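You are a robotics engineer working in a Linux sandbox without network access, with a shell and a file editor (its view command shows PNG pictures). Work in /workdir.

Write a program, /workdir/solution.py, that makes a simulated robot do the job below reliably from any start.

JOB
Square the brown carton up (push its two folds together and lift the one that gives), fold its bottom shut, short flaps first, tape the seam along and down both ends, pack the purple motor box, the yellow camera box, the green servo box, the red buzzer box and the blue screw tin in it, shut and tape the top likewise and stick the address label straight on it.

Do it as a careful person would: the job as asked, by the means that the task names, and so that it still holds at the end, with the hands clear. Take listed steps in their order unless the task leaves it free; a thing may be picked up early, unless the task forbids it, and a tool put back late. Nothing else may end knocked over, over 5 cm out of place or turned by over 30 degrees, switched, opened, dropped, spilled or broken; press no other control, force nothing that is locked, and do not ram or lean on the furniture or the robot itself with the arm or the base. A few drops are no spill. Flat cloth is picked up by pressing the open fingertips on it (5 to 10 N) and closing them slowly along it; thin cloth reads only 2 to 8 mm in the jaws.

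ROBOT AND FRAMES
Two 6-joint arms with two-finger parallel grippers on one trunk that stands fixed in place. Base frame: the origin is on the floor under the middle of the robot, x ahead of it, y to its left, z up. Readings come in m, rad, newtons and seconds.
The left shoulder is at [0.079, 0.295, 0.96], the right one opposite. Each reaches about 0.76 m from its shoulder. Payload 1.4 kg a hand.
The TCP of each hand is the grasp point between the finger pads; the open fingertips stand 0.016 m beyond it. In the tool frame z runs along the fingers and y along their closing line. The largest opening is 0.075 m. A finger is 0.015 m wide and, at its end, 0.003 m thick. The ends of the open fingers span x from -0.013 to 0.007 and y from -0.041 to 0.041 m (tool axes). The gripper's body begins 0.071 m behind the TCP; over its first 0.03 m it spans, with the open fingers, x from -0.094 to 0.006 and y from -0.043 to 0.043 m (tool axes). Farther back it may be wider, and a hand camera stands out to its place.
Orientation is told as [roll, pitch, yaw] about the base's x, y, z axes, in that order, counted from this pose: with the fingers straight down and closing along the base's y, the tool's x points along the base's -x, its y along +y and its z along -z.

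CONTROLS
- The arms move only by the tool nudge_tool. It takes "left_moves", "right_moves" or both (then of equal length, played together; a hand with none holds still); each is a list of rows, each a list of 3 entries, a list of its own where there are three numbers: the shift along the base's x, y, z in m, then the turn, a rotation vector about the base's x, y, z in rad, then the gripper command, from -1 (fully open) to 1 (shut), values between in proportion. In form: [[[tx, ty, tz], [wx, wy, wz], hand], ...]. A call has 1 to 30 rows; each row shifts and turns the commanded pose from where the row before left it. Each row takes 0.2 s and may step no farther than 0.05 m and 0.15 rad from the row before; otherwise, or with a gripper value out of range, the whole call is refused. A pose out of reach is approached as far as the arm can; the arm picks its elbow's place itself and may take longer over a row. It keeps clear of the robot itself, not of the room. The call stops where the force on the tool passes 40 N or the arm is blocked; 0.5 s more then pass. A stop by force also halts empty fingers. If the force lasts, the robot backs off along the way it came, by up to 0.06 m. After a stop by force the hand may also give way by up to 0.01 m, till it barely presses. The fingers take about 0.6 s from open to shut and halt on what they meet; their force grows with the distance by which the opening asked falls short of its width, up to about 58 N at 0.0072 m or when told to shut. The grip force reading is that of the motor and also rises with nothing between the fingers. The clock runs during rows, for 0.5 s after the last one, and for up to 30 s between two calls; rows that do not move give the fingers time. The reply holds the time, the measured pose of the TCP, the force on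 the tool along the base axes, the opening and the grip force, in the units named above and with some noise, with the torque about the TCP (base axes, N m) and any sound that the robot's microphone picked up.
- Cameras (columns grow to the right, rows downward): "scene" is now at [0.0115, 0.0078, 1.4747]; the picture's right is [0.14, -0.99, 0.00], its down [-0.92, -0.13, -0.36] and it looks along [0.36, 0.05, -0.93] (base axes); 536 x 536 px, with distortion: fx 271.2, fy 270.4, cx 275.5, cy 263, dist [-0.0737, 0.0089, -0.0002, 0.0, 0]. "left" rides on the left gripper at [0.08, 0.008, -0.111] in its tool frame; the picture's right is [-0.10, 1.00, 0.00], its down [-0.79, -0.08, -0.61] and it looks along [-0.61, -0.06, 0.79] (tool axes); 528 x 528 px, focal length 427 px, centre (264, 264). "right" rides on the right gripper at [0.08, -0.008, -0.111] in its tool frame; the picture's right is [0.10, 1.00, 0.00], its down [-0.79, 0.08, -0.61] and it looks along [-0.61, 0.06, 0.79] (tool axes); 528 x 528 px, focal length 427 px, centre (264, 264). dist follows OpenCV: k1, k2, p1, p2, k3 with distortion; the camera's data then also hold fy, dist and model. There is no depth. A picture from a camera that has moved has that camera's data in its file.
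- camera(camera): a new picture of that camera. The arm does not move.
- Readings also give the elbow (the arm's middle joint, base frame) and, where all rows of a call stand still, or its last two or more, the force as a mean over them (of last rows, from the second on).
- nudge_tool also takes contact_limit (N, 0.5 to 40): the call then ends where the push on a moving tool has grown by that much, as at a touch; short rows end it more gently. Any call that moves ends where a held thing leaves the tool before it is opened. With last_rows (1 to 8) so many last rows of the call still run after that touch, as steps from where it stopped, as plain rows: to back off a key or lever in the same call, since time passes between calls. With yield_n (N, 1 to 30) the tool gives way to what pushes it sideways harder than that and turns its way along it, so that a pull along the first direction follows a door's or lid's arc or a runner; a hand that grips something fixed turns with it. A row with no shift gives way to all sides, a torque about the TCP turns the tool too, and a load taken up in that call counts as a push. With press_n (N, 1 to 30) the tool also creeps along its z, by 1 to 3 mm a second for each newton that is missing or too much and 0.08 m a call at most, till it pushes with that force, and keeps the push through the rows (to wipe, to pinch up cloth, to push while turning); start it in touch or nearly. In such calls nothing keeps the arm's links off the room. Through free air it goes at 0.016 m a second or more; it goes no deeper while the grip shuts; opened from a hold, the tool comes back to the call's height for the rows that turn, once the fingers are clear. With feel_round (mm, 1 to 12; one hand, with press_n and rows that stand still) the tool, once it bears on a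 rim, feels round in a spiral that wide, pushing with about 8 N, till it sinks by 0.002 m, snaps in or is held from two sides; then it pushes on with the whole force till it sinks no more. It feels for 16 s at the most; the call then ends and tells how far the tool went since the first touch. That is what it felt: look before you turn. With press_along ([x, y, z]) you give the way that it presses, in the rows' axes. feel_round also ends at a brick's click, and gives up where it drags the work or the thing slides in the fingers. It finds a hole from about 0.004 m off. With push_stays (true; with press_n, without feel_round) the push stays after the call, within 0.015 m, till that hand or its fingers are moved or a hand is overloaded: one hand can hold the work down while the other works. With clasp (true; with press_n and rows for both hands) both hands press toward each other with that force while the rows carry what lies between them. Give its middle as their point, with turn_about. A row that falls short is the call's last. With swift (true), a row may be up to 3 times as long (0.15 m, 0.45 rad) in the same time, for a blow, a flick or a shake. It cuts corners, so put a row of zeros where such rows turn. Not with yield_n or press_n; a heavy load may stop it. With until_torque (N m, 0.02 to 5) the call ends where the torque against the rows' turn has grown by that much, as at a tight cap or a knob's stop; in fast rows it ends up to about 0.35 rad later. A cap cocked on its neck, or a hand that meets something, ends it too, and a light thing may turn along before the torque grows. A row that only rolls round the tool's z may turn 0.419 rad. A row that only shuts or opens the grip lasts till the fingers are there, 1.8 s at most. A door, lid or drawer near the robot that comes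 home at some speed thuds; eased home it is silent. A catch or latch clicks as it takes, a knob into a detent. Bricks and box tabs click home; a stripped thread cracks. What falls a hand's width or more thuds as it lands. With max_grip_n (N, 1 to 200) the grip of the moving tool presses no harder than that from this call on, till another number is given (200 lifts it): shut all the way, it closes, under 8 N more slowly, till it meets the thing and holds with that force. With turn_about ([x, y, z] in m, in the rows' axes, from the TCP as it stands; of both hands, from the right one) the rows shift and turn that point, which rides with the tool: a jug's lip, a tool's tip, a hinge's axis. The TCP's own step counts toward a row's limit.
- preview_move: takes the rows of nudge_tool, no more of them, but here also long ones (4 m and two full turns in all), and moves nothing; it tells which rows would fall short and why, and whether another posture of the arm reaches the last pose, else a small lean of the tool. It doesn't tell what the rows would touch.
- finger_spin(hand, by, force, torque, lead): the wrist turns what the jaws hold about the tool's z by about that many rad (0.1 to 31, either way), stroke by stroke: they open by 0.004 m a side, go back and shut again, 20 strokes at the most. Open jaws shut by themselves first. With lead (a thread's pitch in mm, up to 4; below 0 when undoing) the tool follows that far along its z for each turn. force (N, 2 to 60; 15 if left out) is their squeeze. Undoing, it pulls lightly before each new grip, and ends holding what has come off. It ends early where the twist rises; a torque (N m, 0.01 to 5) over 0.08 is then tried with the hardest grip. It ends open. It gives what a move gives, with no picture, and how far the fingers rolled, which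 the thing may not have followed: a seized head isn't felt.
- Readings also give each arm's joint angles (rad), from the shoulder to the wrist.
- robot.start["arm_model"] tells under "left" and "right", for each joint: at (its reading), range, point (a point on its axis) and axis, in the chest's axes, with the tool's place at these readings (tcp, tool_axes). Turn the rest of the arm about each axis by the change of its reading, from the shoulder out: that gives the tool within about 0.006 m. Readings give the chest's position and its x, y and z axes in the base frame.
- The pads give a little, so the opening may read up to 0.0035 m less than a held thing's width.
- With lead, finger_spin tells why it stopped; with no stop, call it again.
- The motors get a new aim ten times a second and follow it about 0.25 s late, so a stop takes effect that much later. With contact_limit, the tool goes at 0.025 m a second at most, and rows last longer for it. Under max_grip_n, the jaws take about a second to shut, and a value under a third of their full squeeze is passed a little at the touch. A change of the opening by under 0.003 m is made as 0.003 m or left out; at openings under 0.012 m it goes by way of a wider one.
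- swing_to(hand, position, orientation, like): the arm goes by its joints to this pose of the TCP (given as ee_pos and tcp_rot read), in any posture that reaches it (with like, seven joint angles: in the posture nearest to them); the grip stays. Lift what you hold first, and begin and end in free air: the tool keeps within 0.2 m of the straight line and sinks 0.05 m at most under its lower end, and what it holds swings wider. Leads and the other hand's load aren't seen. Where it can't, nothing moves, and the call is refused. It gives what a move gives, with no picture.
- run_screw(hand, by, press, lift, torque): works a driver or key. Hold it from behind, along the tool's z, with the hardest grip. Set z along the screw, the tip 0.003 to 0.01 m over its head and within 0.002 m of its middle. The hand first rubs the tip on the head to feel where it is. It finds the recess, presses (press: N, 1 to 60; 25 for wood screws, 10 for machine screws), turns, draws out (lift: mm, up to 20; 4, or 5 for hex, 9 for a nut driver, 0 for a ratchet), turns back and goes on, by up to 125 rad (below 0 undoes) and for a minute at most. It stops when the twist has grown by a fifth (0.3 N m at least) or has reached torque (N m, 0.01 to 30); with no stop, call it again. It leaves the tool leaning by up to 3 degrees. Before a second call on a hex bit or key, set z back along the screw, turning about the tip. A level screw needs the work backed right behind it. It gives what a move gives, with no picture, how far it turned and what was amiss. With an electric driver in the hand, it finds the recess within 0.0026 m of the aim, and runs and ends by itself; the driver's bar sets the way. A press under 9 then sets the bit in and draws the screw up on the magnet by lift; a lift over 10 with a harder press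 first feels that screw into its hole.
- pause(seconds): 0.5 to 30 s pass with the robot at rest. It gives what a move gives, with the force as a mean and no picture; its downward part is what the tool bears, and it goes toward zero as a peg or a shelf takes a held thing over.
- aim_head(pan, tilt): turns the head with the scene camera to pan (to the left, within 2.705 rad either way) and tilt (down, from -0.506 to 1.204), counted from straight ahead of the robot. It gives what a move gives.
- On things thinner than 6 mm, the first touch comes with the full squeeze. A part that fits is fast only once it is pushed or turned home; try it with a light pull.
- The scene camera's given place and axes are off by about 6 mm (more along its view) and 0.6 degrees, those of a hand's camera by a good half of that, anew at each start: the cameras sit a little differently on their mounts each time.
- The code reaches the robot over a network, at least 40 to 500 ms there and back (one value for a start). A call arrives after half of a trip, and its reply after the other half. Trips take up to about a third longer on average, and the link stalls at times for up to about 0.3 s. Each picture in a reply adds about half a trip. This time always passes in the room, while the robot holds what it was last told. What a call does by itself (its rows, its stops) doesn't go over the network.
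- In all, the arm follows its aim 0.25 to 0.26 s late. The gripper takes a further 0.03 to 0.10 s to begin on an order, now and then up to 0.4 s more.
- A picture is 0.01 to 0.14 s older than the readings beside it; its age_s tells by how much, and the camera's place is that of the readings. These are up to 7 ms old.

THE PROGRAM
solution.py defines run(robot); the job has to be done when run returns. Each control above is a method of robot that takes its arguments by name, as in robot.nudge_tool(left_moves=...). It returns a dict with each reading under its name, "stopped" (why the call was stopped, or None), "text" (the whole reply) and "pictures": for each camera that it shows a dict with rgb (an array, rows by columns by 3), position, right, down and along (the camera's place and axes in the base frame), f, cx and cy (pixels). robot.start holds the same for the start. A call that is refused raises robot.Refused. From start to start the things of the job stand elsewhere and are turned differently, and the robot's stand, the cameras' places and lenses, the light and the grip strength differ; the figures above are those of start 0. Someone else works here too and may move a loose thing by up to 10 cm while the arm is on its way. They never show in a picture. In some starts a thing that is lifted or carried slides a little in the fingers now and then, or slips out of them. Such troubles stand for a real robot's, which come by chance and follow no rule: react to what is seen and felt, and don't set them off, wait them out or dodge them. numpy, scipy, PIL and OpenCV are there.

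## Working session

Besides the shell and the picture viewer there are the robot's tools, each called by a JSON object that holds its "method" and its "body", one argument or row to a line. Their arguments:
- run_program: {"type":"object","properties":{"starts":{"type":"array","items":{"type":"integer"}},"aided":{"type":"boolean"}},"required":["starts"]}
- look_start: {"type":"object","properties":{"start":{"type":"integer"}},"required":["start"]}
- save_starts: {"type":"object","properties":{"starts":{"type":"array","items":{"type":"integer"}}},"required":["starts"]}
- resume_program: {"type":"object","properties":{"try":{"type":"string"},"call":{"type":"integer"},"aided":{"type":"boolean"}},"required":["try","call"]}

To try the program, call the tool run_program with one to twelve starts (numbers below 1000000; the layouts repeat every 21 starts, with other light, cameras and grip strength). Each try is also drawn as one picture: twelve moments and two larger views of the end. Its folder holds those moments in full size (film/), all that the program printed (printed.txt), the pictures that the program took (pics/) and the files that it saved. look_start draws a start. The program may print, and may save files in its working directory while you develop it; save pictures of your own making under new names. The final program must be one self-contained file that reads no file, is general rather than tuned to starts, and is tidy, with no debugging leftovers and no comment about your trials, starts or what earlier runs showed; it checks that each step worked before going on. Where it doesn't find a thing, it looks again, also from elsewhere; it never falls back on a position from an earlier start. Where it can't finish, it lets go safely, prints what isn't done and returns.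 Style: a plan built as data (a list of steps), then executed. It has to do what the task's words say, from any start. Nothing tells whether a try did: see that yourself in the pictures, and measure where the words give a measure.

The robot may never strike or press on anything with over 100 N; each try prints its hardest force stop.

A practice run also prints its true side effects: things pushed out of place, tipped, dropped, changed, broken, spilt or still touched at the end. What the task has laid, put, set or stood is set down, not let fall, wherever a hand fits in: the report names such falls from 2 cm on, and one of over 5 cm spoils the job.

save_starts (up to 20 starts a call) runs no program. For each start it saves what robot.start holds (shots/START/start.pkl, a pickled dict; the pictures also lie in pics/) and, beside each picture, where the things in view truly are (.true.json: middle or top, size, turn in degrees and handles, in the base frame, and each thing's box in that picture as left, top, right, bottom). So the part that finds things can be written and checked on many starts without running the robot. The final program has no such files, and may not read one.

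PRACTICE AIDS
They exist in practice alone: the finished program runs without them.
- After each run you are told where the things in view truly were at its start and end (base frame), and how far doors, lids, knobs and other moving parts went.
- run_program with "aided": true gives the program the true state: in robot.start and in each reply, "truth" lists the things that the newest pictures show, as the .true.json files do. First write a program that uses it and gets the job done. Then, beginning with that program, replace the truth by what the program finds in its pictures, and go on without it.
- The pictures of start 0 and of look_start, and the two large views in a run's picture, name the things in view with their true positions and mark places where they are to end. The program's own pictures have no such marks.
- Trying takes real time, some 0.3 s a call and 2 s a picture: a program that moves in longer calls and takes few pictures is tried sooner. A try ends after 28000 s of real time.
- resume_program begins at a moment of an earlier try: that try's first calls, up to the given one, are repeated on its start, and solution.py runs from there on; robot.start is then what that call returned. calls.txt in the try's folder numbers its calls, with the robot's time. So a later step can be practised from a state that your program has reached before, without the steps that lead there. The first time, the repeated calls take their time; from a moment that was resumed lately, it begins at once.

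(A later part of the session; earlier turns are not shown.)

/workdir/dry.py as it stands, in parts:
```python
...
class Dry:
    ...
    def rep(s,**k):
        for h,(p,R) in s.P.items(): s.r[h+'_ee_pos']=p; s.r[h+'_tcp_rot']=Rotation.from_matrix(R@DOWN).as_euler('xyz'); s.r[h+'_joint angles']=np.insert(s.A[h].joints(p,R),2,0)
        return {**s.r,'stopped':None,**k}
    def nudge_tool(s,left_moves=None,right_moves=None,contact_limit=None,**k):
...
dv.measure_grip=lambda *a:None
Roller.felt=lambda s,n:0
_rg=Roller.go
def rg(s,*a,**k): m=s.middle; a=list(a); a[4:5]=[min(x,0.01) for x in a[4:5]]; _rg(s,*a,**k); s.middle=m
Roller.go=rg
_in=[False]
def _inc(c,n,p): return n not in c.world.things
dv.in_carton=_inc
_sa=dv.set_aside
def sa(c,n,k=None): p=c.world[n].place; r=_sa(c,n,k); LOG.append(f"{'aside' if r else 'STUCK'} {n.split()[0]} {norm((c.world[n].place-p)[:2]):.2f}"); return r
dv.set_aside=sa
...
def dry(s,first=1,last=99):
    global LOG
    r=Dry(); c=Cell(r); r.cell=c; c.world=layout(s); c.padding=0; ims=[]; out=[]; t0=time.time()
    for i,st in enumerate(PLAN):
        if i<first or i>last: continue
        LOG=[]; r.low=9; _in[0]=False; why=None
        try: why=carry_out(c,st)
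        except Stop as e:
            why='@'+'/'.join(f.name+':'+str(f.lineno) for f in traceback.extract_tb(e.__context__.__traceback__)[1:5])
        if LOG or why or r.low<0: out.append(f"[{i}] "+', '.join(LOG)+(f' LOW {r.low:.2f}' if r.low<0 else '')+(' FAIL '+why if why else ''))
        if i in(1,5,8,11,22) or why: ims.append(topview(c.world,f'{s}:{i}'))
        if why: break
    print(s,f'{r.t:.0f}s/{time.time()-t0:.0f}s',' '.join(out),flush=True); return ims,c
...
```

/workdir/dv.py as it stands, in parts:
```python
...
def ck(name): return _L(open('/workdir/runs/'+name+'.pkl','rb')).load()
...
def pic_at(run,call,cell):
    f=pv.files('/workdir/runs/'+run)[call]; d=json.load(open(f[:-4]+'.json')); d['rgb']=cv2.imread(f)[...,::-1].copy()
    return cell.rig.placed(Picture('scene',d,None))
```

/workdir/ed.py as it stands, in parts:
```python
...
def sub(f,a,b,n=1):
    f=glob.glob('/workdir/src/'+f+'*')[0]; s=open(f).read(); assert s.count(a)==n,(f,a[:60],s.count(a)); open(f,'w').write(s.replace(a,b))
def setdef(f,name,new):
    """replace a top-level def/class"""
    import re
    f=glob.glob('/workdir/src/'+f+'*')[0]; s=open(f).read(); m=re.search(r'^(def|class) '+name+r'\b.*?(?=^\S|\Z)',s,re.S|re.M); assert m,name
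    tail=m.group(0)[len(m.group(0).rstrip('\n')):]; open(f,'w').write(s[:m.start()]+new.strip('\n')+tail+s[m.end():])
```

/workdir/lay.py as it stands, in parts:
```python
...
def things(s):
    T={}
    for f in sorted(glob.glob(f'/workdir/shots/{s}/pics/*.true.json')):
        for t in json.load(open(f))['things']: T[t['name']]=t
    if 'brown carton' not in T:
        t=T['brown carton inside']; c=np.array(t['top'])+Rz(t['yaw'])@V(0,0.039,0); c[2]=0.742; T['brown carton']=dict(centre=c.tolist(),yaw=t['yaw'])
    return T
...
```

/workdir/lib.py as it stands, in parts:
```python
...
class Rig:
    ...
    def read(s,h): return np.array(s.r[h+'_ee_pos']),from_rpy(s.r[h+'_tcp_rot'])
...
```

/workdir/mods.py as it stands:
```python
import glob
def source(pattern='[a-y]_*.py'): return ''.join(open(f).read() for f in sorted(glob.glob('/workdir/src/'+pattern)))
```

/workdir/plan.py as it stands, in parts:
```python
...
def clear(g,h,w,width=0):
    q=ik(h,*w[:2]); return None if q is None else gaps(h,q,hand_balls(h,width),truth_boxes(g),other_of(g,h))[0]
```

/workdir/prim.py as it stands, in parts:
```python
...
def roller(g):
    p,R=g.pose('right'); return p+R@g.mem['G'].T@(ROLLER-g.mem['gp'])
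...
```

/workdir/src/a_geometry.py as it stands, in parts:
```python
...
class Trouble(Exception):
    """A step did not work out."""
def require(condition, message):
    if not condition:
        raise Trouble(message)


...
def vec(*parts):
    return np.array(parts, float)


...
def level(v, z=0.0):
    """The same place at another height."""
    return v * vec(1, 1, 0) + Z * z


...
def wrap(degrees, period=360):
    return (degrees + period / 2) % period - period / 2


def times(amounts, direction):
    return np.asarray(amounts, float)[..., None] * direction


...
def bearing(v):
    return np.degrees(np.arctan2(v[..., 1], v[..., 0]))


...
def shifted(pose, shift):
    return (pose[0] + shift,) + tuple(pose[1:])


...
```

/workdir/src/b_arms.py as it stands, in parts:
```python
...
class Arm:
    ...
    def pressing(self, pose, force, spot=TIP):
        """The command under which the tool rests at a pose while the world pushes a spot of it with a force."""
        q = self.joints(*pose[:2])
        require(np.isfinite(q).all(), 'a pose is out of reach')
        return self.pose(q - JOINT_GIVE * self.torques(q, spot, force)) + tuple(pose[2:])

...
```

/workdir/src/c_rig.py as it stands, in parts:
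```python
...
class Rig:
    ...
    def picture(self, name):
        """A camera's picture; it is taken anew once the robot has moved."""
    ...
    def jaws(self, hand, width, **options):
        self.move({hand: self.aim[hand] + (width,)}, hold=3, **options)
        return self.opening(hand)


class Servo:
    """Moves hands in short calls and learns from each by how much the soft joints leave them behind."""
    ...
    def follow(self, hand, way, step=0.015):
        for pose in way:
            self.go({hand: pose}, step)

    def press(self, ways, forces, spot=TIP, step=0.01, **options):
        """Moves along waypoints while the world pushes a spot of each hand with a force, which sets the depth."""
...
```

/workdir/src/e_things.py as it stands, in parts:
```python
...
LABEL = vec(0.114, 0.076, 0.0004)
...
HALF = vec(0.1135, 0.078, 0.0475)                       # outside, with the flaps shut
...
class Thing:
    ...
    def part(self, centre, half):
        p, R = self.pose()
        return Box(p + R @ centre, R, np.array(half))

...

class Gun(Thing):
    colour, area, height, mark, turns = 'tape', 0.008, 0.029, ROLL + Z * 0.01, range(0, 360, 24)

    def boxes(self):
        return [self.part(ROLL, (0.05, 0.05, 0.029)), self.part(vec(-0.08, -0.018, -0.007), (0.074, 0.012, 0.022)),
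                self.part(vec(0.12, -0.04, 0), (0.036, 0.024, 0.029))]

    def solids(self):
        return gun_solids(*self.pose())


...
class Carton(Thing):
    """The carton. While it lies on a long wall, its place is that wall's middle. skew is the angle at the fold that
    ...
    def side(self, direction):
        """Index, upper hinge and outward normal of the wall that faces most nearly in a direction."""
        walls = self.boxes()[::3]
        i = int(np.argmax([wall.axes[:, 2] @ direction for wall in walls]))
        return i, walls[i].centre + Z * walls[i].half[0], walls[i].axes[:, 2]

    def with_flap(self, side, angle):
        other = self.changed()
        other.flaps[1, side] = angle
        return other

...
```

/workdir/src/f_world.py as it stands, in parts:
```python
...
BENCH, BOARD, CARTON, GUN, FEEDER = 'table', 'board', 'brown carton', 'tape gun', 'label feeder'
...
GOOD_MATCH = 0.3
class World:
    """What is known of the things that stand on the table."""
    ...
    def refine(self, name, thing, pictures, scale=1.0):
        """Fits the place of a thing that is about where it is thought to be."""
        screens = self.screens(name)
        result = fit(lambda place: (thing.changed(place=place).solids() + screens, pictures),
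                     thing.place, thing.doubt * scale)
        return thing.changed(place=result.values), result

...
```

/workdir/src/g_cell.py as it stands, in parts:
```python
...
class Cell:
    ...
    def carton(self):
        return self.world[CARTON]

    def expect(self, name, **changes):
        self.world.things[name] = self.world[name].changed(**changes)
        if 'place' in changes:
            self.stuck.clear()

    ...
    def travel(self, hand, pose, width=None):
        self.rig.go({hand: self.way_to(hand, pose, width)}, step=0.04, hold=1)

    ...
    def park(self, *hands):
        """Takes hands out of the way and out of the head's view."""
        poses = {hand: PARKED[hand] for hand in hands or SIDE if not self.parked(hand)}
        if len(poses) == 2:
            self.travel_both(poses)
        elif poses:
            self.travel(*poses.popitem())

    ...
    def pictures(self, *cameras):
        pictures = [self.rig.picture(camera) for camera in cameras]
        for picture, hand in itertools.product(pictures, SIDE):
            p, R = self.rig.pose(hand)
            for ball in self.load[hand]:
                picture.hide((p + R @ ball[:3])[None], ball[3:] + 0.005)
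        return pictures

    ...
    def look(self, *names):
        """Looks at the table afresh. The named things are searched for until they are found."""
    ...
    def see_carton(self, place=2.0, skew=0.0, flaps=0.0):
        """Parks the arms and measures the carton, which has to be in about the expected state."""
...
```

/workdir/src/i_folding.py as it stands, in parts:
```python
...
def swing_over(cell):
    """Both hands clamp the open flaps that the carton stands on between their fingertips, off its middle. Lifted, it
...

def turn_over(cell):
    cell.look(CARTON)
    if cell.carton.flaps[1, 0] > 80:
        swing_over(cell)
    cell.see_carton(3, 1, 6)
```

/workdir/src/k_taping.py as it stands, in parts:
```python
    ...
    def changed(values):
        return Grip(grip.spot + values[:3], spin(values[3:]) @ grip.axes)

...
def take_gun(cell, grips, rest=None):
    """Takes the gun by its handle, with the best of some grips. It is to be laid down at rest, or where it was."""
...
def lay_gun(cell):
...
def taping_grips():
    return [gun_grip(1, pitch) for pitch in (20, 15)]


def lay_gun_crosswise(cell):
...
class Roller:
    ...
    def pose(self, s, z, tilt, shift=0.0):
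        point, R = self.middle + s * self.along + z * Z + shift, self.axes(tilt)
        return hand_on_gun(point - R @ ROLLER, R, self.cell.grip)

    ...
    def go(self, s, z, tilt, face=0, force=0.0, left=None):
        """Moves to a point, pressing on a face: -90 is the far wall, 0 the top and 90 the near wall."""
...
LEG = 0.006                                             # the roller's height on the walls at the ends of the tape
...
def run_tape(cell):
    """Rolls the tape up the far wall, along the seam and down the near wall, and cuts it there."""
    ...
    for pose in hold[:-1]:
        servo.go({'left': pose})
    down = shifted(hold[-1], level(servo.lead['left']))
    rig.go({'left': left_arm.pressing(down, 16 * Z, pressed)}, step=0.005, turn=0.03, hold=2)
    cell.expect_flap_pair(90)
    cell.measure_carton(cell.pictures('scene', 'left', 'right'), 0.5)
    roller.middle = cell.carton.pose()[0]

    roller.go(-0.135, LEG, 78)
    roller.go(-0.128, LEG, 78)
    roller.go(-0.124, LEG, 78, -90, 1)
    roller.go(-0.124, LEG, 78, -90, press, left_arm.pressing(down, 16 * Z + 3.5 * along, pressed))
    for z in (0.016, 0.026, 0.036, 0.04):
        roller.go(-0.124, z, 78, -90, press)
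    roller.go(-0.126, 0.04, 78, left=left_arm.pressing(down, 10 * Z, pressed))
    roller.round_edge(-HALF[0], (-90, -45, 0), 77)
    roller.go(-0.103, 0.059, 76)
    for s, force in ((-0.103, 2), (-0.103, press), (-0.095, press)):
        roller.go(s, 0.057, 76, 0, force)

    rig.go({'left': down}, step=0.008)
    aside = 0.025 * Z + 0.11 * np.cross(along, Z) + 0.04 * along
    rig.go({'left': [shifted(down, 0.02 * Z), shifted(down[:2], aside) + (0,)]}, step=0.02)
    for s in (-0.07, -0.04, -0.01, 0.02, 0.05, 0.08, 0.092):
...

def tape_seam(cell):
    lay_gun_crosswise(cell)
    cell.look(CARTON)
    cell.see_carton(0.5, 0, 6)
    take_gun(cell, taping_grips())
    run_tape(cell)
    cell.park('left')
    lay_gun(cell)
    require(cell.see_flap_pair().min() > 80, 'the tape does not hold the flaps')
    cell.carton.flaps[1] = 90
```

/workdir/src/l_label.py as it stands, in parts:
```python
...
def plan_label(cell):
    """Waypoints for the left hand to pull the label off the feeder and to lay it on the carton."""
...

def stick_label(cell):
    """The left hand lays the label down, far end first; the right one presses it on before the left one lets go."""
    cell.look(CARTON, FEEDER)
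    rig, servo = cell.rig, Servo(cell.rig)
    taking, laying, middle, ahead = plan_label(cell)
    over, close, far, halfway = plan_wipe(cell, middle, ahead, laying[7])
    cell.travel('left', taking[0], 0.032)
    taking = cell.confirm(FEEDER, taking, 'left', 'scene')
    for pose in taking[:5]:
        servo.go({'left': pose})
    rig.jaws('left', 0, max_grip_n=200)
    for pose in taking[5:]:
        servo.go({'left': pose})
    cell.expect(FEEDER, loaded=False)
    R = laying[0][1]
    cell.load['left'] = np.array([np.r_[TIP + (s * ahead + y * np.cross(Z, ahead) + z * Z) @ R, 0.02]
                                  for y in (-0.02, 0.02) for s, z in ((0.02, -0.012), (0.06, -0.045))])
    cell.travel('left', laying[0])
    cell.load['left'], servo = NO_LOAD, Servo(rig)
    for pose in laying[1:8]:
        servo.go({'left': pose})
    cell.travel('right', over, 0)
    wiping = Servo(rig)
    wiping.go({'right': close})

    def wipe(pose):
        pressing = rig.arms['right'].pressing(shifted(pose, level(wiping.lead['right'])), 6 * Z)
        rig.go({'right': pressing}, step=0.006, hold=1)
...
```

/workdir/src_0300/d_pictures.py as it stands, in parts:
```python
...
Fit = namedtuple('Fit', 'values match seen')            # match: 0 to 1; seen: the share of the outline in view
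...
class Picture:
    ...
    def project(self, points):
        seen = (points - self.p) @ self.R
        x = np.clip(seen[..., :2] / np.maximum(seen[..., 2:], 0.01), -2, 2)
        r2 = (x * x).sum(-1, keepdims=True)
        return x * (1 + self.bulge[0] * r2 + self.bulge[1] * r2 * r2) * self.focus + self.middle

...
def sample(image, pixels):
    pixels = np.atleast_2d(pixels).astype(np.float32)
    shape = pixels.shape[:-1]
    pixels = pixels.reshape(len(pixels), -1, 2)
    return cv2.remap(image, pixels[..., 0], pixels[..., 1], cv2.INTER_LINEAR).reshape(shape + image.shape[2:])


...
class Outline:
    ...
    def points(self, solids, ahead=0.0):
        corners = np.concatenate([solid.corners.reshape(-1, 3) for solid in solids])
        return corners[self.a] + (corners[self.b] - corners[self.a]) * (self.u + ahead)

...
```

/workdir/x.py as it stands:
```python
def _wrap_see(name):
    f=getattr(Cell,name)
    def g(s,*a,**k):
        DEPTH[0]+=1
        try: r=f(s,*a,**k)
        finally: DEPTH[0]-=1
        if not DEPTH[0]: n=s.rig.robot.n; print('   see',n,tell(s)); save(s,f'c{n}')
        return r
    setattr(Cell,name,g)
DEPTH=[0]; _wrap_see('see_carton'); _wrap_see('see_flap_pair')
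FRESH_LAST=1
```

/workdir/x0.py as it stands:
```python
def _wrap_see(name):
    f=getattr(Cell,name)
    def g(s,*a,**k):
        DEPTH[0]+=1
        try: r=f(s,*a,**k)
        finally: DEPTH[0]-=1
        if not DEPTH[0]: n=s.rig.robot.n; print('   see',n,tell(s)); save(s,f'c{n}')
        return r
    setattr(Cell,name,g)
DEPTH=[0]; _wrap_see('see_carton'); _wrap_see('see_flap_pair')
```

```bash
cd /workdir && cat > t.py <<'EOF'
from dv import *
c=ck('091_start1/s8')[0]; P=pic_at('091_start1',349,c); k=c.carton; p,R=k.pose(); along=k.side(-X)[2]; left=np.cross(along,Z)
ys=np.arange(-0.06,0.061,0.006)
for nm,pts in(('top',p+HALF[2]*Z+np.linspace(-0.1,0.1,9)[:,None,None]*along+ys[:,None]*left),('near',p+HALF[0]*along+np.array([0.04,0.03,0.02,0.01,0,-0.01,-0.02])[:,None,None]*Z+ys[:,None]*left)):
    h=sample(P.hsv,P.project(pts)); print(nm); print((h[...,1]*100).round().astype(int))
u=P.project(p).astype(int); cv2.imwrite('v/a.png',cv2.resize(P.rgb[u[1]-60:u[1]+60,u[0]-60:u[0]+60,::-1],None,fx=4,fy=4,interpolation=cv2.INTER_CUBIC))
EOF
python t.py
```

```text
top
[[50 51 51 51 51 50 52 69 79 79 79 79 79 80 76 59 51 51 51 50 50]
 [52 52 52 52 52 52 56 73 79 79 79 80 79 79 74 57 53 52 52 52 52]
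 [52 52 52 52 52 52 59 75 79 79 79 79 79 79 71 56 54 53 52 52 53]
 [53 52 52 52 52 52 61 77 79 78 79 79 79 79 67 54 53 53 53 53 53]
 [52 52 52 52 52 53 66 77 79 79 79 79 79 78 64 54 53 53 53 53 53]
 [52 52 52 52 52 54 70 77 78 78 79 79 79 76 60 53 53 53 53 53 53]
 [52 52 52 52 52 55 72 77 78 78 78 79 78 74 57 53 53 52 52 53 53]
 [52 52 52 53 53 58 74 77 77 78 78 78 78 71 55 53 53 52 52 52 53]
 [51 52 52 52 53 60 75 76 77 77 76 77 77 66 52 51 52 52 52 52 52]]
near
[[49 50 49 49 50 60 75 78 76 75 76 74 74 66 51 50 50 48 49 50 51]
 [49 49 49 49 49 60 79 83 84 83 80 80 79 70 52 49 48 47 48 48 49]
 [47 47 48 48 48 59 77 79 79 79 80 79 79 69 52 47 47 47 46 48 47]
 [47 47 47 48 48 59 75 79 78 79 80 78 77 69 51 48 47 47 48 48 48]
 [47 47 48 47 49 59 76 79 80 78 79 78 78 68 52 48 48 47 48 48 48]
 [48 48 48 49 48 56 72 73 73 73 73 73 73 65 52 48 48 47 47 48 47]
 [48 48 49 48 47 49 56 57 57 56 57 58 57 55 49 47 47 47 47 48 48]]
```

View /workdir/v/a.png

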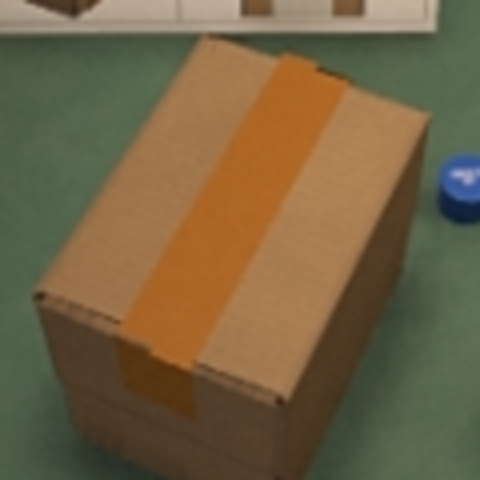

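```bash
cd /workdir && sed -n 283,319p runs/091_start1/log.txt | cut -c1-150 | sed 's/tape_seam:[0-9]*\///'
```

```text
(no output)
```

```bash
cd /workdir && grep -n "run_tape" runs/091_start1/log.txt | head -42 | cut -c1-150 | sed 's/tape_seam:[0-9]*\///' | cut -d: -f2- | tail -n +8
```

```text
284 568 2 run_tape:2305 lF[ 0 -1  2] o55.5 465.2,19.0,223.9  
285 570 2 run_tape:2305 lF[-3  1  0] o54.7 469.4,16.7,209.7  
286 571 2 run_tape:2305 lF[ 3 -3  6] o47.7 470.3,16.4,195.8  
287 572 2 run_tape:2305 lF[ 3 -3  8] o41.4 470.1,15.7,184.6  
288 574 2 run_tape:2305 lF[ 2 -1  7] o37.0 469.4,14.8,177.2  
289 577 11 run_tape:2307 lF[ 6 -4 11] o37.0 463.8,19.8,168.6  
290 0 scene run_tape:2309   
291 0 left run_tape:2309   
292 0 right run_tape:2309   
293 580 2 run_tape:2312 rF[10  2 -1] o21.8 610.0,-33.2,326.4  
294 582 2 run_tape:2313 rF[10  2 -1] o21.8 601.4,-27.9,327.9  
295 583 2 run_tape:2314 rF[11  2 -1] o21.8 597.2,-26.4,331.0  
296 585 4 run_tape:2315 lF[ 0  2 14] o37.1 462.0,20.3,169.1 rF[13  0 -2] o21.8 590.5,-24.9,329.4  {'heard': 'rip'}
297 586 2 run_tape:2317 rF[ 2 -3 -9] o21.8 590.2,-25.6,338.1  
298 587 2 run_tape:2317 rF[-4 -3 -8] o21.8 589.9,-26.4,350.8  {'heard': 'rip'}
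299 589 2 run_tape:2317 rF[-4 -3 -9] o21.8 590.7,-27.3,357.9  
300 590 1 run_tape:2317 rF[-4 -3 -6] o21.8 590.2,-26.2,363.7  
301 592 5 run_tape:2318 lF[ 2 -1 10] o37.1 461.6,21.0,169.3 rF[-3 -1 -5] o21.8 597.4,-28.1,366.3  {'heard': 'rip'}
302 593 1 run_tape:2319/round_edge:2256 rF[ 4  1 -5] o21.8 596.4,-28.1,364.6  
303 594 2 run_tape:2319/round_edge:2256 rF[ 1  0 -7] o21.8 594.0,-28.2,377.9  
304 595 2 run_tape:2319/round_edge:2256 rF[10  1  0] o21.8 583.0,-25.7,383.9  
305 597 2 run_tape:2320 rF[8 2 0] o21.8 566.7,-19.6,377.7  
306 598 2 run_tape:2322 rF[-9 -4 -9] o21.8 569.0,-19.6,379.0  
307 599 2 run_tape:2322 rF[-7 -3 -7] o21.8 569.8,-19.5,375.2  
308 600 1 run_tape:2322 rF[5 0 3] o21.8 568.3,-12.1,375.3  
309 602 4 run_tape:2324 lF[-4  4 -1] o37.4 462.8,19.4,171.3  
310 604 7 run_tape:2326 lF[ 5 -3  1] o0.0 471.0,140.6,189.6  
311 607 7 run_tape:2328 rF[6 2 4] o21.8 524.0,9.7,372.1  {'heard': 'rip'}
312 609 6 run_tape:2328 rF[6 2 3] o21.8 481.2,29.5,368.6  {'heard': 'rip'}
313 611 6 run_tape:2328 rF[3 2 4] o21.8 438.3,49.4,363.5  {'heard': 'rip'}
314 613 6 run_tape:2328 rF[4 3 3] o21.8 398.1,68.6,357.7  {'heard': 'rip'}
315 615 6 run_tape:2328 rF[3 2 2] o21.8 356.9,88.4,350.7  {'heard': 'rip'}
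316 617 6 run_tape:2328 rF[3 2 2] o21.8 316.7,107.3,343.0  {'heard': 'rip'}
317 619 3 run_tape:2328 rF[ 0 -1  2] o21.8 299.5,113.9,340.5  {'heard': 'rip'}
318 622 12 run_tape:2331/travel:1203 lF[-9  3 -3] o0.0 528.2,27.1,200.4  
```

```bash
cd /workdir && cat > e6.py <<'EOF'
from ed import *
sub('k','''    roller.go(-0.135, LEG, 78)
    roller.go(-0.128, LEG, 78)
    roller.go(-0.124, LEG, 78, -90, 1)
    roller.go(-0.124, LEG, 78, -90, press, left_arm.pressing(down, 16 * Z + 3.5 * along, pressed))
    for z in (0.016, 0.026, 0.036, 0.04):
        roller.go(-0.124, z, 78, -90, press)
    roller.go(-0.126, 0.04, 78, left=left_arm.pressing(down, 10 * Z, pressed))
''','''    for force in press, press + 1.5:
        rig.sounds.clear()
        roller.go(-0.135, LEG, 78)
        roller.go(-0.128, LEG, 78)
        roller.go(-0.124, LEG, 78, -90, 1)
        roller.go(-0.124, LEG, 78, -90, force, left_arm.pressing(down, 16 * Z + (force - 1) * along, pressed))
        for z in (0.016, 0.026, 0.036, 0.04):
            roller.go(-0.124, z, 78, -90, force)
        roller.go(-0.126, 0.04, 78, left=left_arm.pressing(down, 10 * Z, pressed))
        if any('rip' in sound for sound in rig.sounds):
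            break
    else:
        raise Trouble('the tape does not stick to the far wall')
''')
setdef('k','tape_seam','''
def tape_seam(cell):
    for attempt in range(3):
        lay_gun_crosswise(cell)
        cell.look(CARTON)
        if min(cell.carton.tape_shares(cell.see_carton(0.5, 0, 6))) > 0.7:
            cell.carton.flaps[1] = 90
            return
        require(attempt < 2, 'the tape does not cover the seam and its ends')
        take_gun(cell, taping_grips())
        run_tape(cell)
        cell.park('left')
        lay_gun(cell)
''')
sub('e','''    def with_flap(self''','''    def tape_shares(self, picture):
        """How much of the upper seam, and of its run down the near wall, is more vivid than the card beside it."""
        middle, along = self.pose()[0], self.side(-X)[2]
        seam = middle + HALF[2] * Z + times(np.linspace(-0.1, 0.1, 11), along)
        leg = middle + HALF[0] * along + times(np.linspace(0.016, 0.04, 4), Z)
        lanes = times(vec(0, 0.05, -0.05), np.cross(Z, along))
        vivid = [sample(picture.hsv, picture.project(points[:, None] + lanes))[..., 1] for points in (seam, leg)]
        return [np.mean(lane[:, 0] - lane[:, 1:].max(1) > 0.1) for lane in vivid]

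    def with_flap(self''')
setdef('i','turn_over','''
def turn_over(cell):
    bottom_up = np.array([[0.0] * 4, [90.0] * 4])
    for attempt in range(4):
        cell.look(CARTON)
        if cell.carton.changed(flaps=bottom_up).tape_shares(*cell.pictures('scene'))[0] < 0.4:
            cell.expect(CARTON, flaps=bottom_up[::-1].copy())
            return cell.see_carton(3, 1, 6)
        require(attempt < 3, 'the carton does not turn over')
        cell.expect(CARTON, flaps=bottom_up)
        swing_over(cell)
''')
sub('e','''class Gun(Thing):''','''class Label(Thing):
    """The label on the shut carton."""

    colour, height = 'white', 2 * HALF[2] + 0.001

    def boxes(self):
        return [self.part(np.zeros(3), LABEL / 2)]


class Gun(Thing):''')
sub('l','''def stick_label(cell):
    """The left hand lays the label down, far end first; the right one presses it on before the left one lets go."""
    cell.look(CARTON, FEEDER)
    rig, servo = cell.rig, Servo(cell.rig)
    taking, laying, middle, ahead = plan_label(cell)
''','''def lay_label(cell, taking, laying, middle, ahead):
    """The left hand lays the label down, far end first; the right one presses it on before the left one lets go."""
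    rig, servo = cell.rig, Servo(cell.rig)
''')
sub('l','''    for pose in taking[:5]:
        servo.go({'left': pose})
    rig.jaws('left', 0, max_grip_n=200)
    for pose in taking[5:]:
        servo.go({'left': pose})
''','''    servo.follow('left', taking[:5], 0.008)
    rig.jaws('left', 0, max_grip_n=200)
    servo.follow('left', taking[5:], 0.008)
''')
s=open('src/l_label.py').read(); a=s.index("    for pose in laying[1:8]:")
s=s[:a]+'''    servo.follow('left', laying[1:8], 0.008)
    cell.travel('right', over, 0)
    servo.go({'right': close})
    for pose in far, halfway:
        servo.press({'right': [pose]}, {'right': 6 * Z}, step=0.006, hold=1)
    rig.jaws('left', 0.014)
    servo.follow('left', laying[8:], 0.008)
    cell.park('left')
    servo.press({'right': [shifted(halfway, -0.05 * ahead)]}, {'right': 6 * Z}, step=0.006, hold=1)
    rig.go({'right': shifted(halfway, 0.04 * Z - 0.05 * ahead)})


def stick_label(cell):
    cell.look(CARTON)
    feeder = cell.world[FEEDER].changed(loaded=True)
    cell.world.things[FEEDER], result = cell.world.refine(FEEDER, feeder, cell.pictures('scene'))
    require(result.match > GOOD_MATCH, 'there is no label on the feeder')
    taking, laying, middle, ahead = plan_label(cell)
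    lay_label(cell, taking, laying, middle, ahead)
    cell.look(CARTON)
    label, result = cell.world.refine(CARTON, Label(level(middle, bearing(ahead))), cell.pictures('scene'), 2)
    require(result.match > GOOD_MATCH, 'the label is not on the carton')
    require(abs(wrap(label.place[2] - cell.carton.place[2], 180)) < 8, 'the label is askew')
'''
open('src/l_label.py','w').write(s)
EOF
python e6.py; cat >> dry.py <<'EOF'
EOF
python - <<'EOF'
s=open('/workdir/dry.py').read()
s=s.replace("Roller.felt=lambda s,n:0","""Roller.felt=lambda s,n:0
TAPED=[0]
Carton.tape_shares=lambda s,p:[TAPED[0]]*2
def _after(name,v):
    f=getattr(dv,name)
    def g(*a): f(*a); TAPED[0]=v
    setattr(dv,name,g)
_after('run_tape',1); _after('swing_over',0)
World.refine=lambda s,n,t,p,k=1:(t,Fit(0,1,1))""").replace("return {**s.r,'stopped':None,**k}","return {**s.r,'stopped':None,'heard':'rip',**k}").replace("r=Dry(); c=Cell(r); r.cell=c;","TAPED[0]=0; r=Dry(); c=Cell(r); r.cell=c;")
open('/workdir/dry.py','w').write(s)
EOF
python dry.py 4 11 | cut -c1-300; python - <<'EOF'
import os; os.chdir('/workdir')
from dv import *
c=ck('091_start1/s8')[0]; print(c.carton.tape_shares(pic_at('091_start1',349,c)), c.carton.tape_shares(pic_at('091_start1',265,c)))
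EOF
cp x0.py x.py; python build.py 0 23
```

```text
4 902s/16s [15] aside yellow 0.06
11 897s/16s [1] plan_opening:r m0.06
[np.float64(1.0), np.float64(1.0)] [np.float64(0.18181818181818182), np.float64(0.0)]
```

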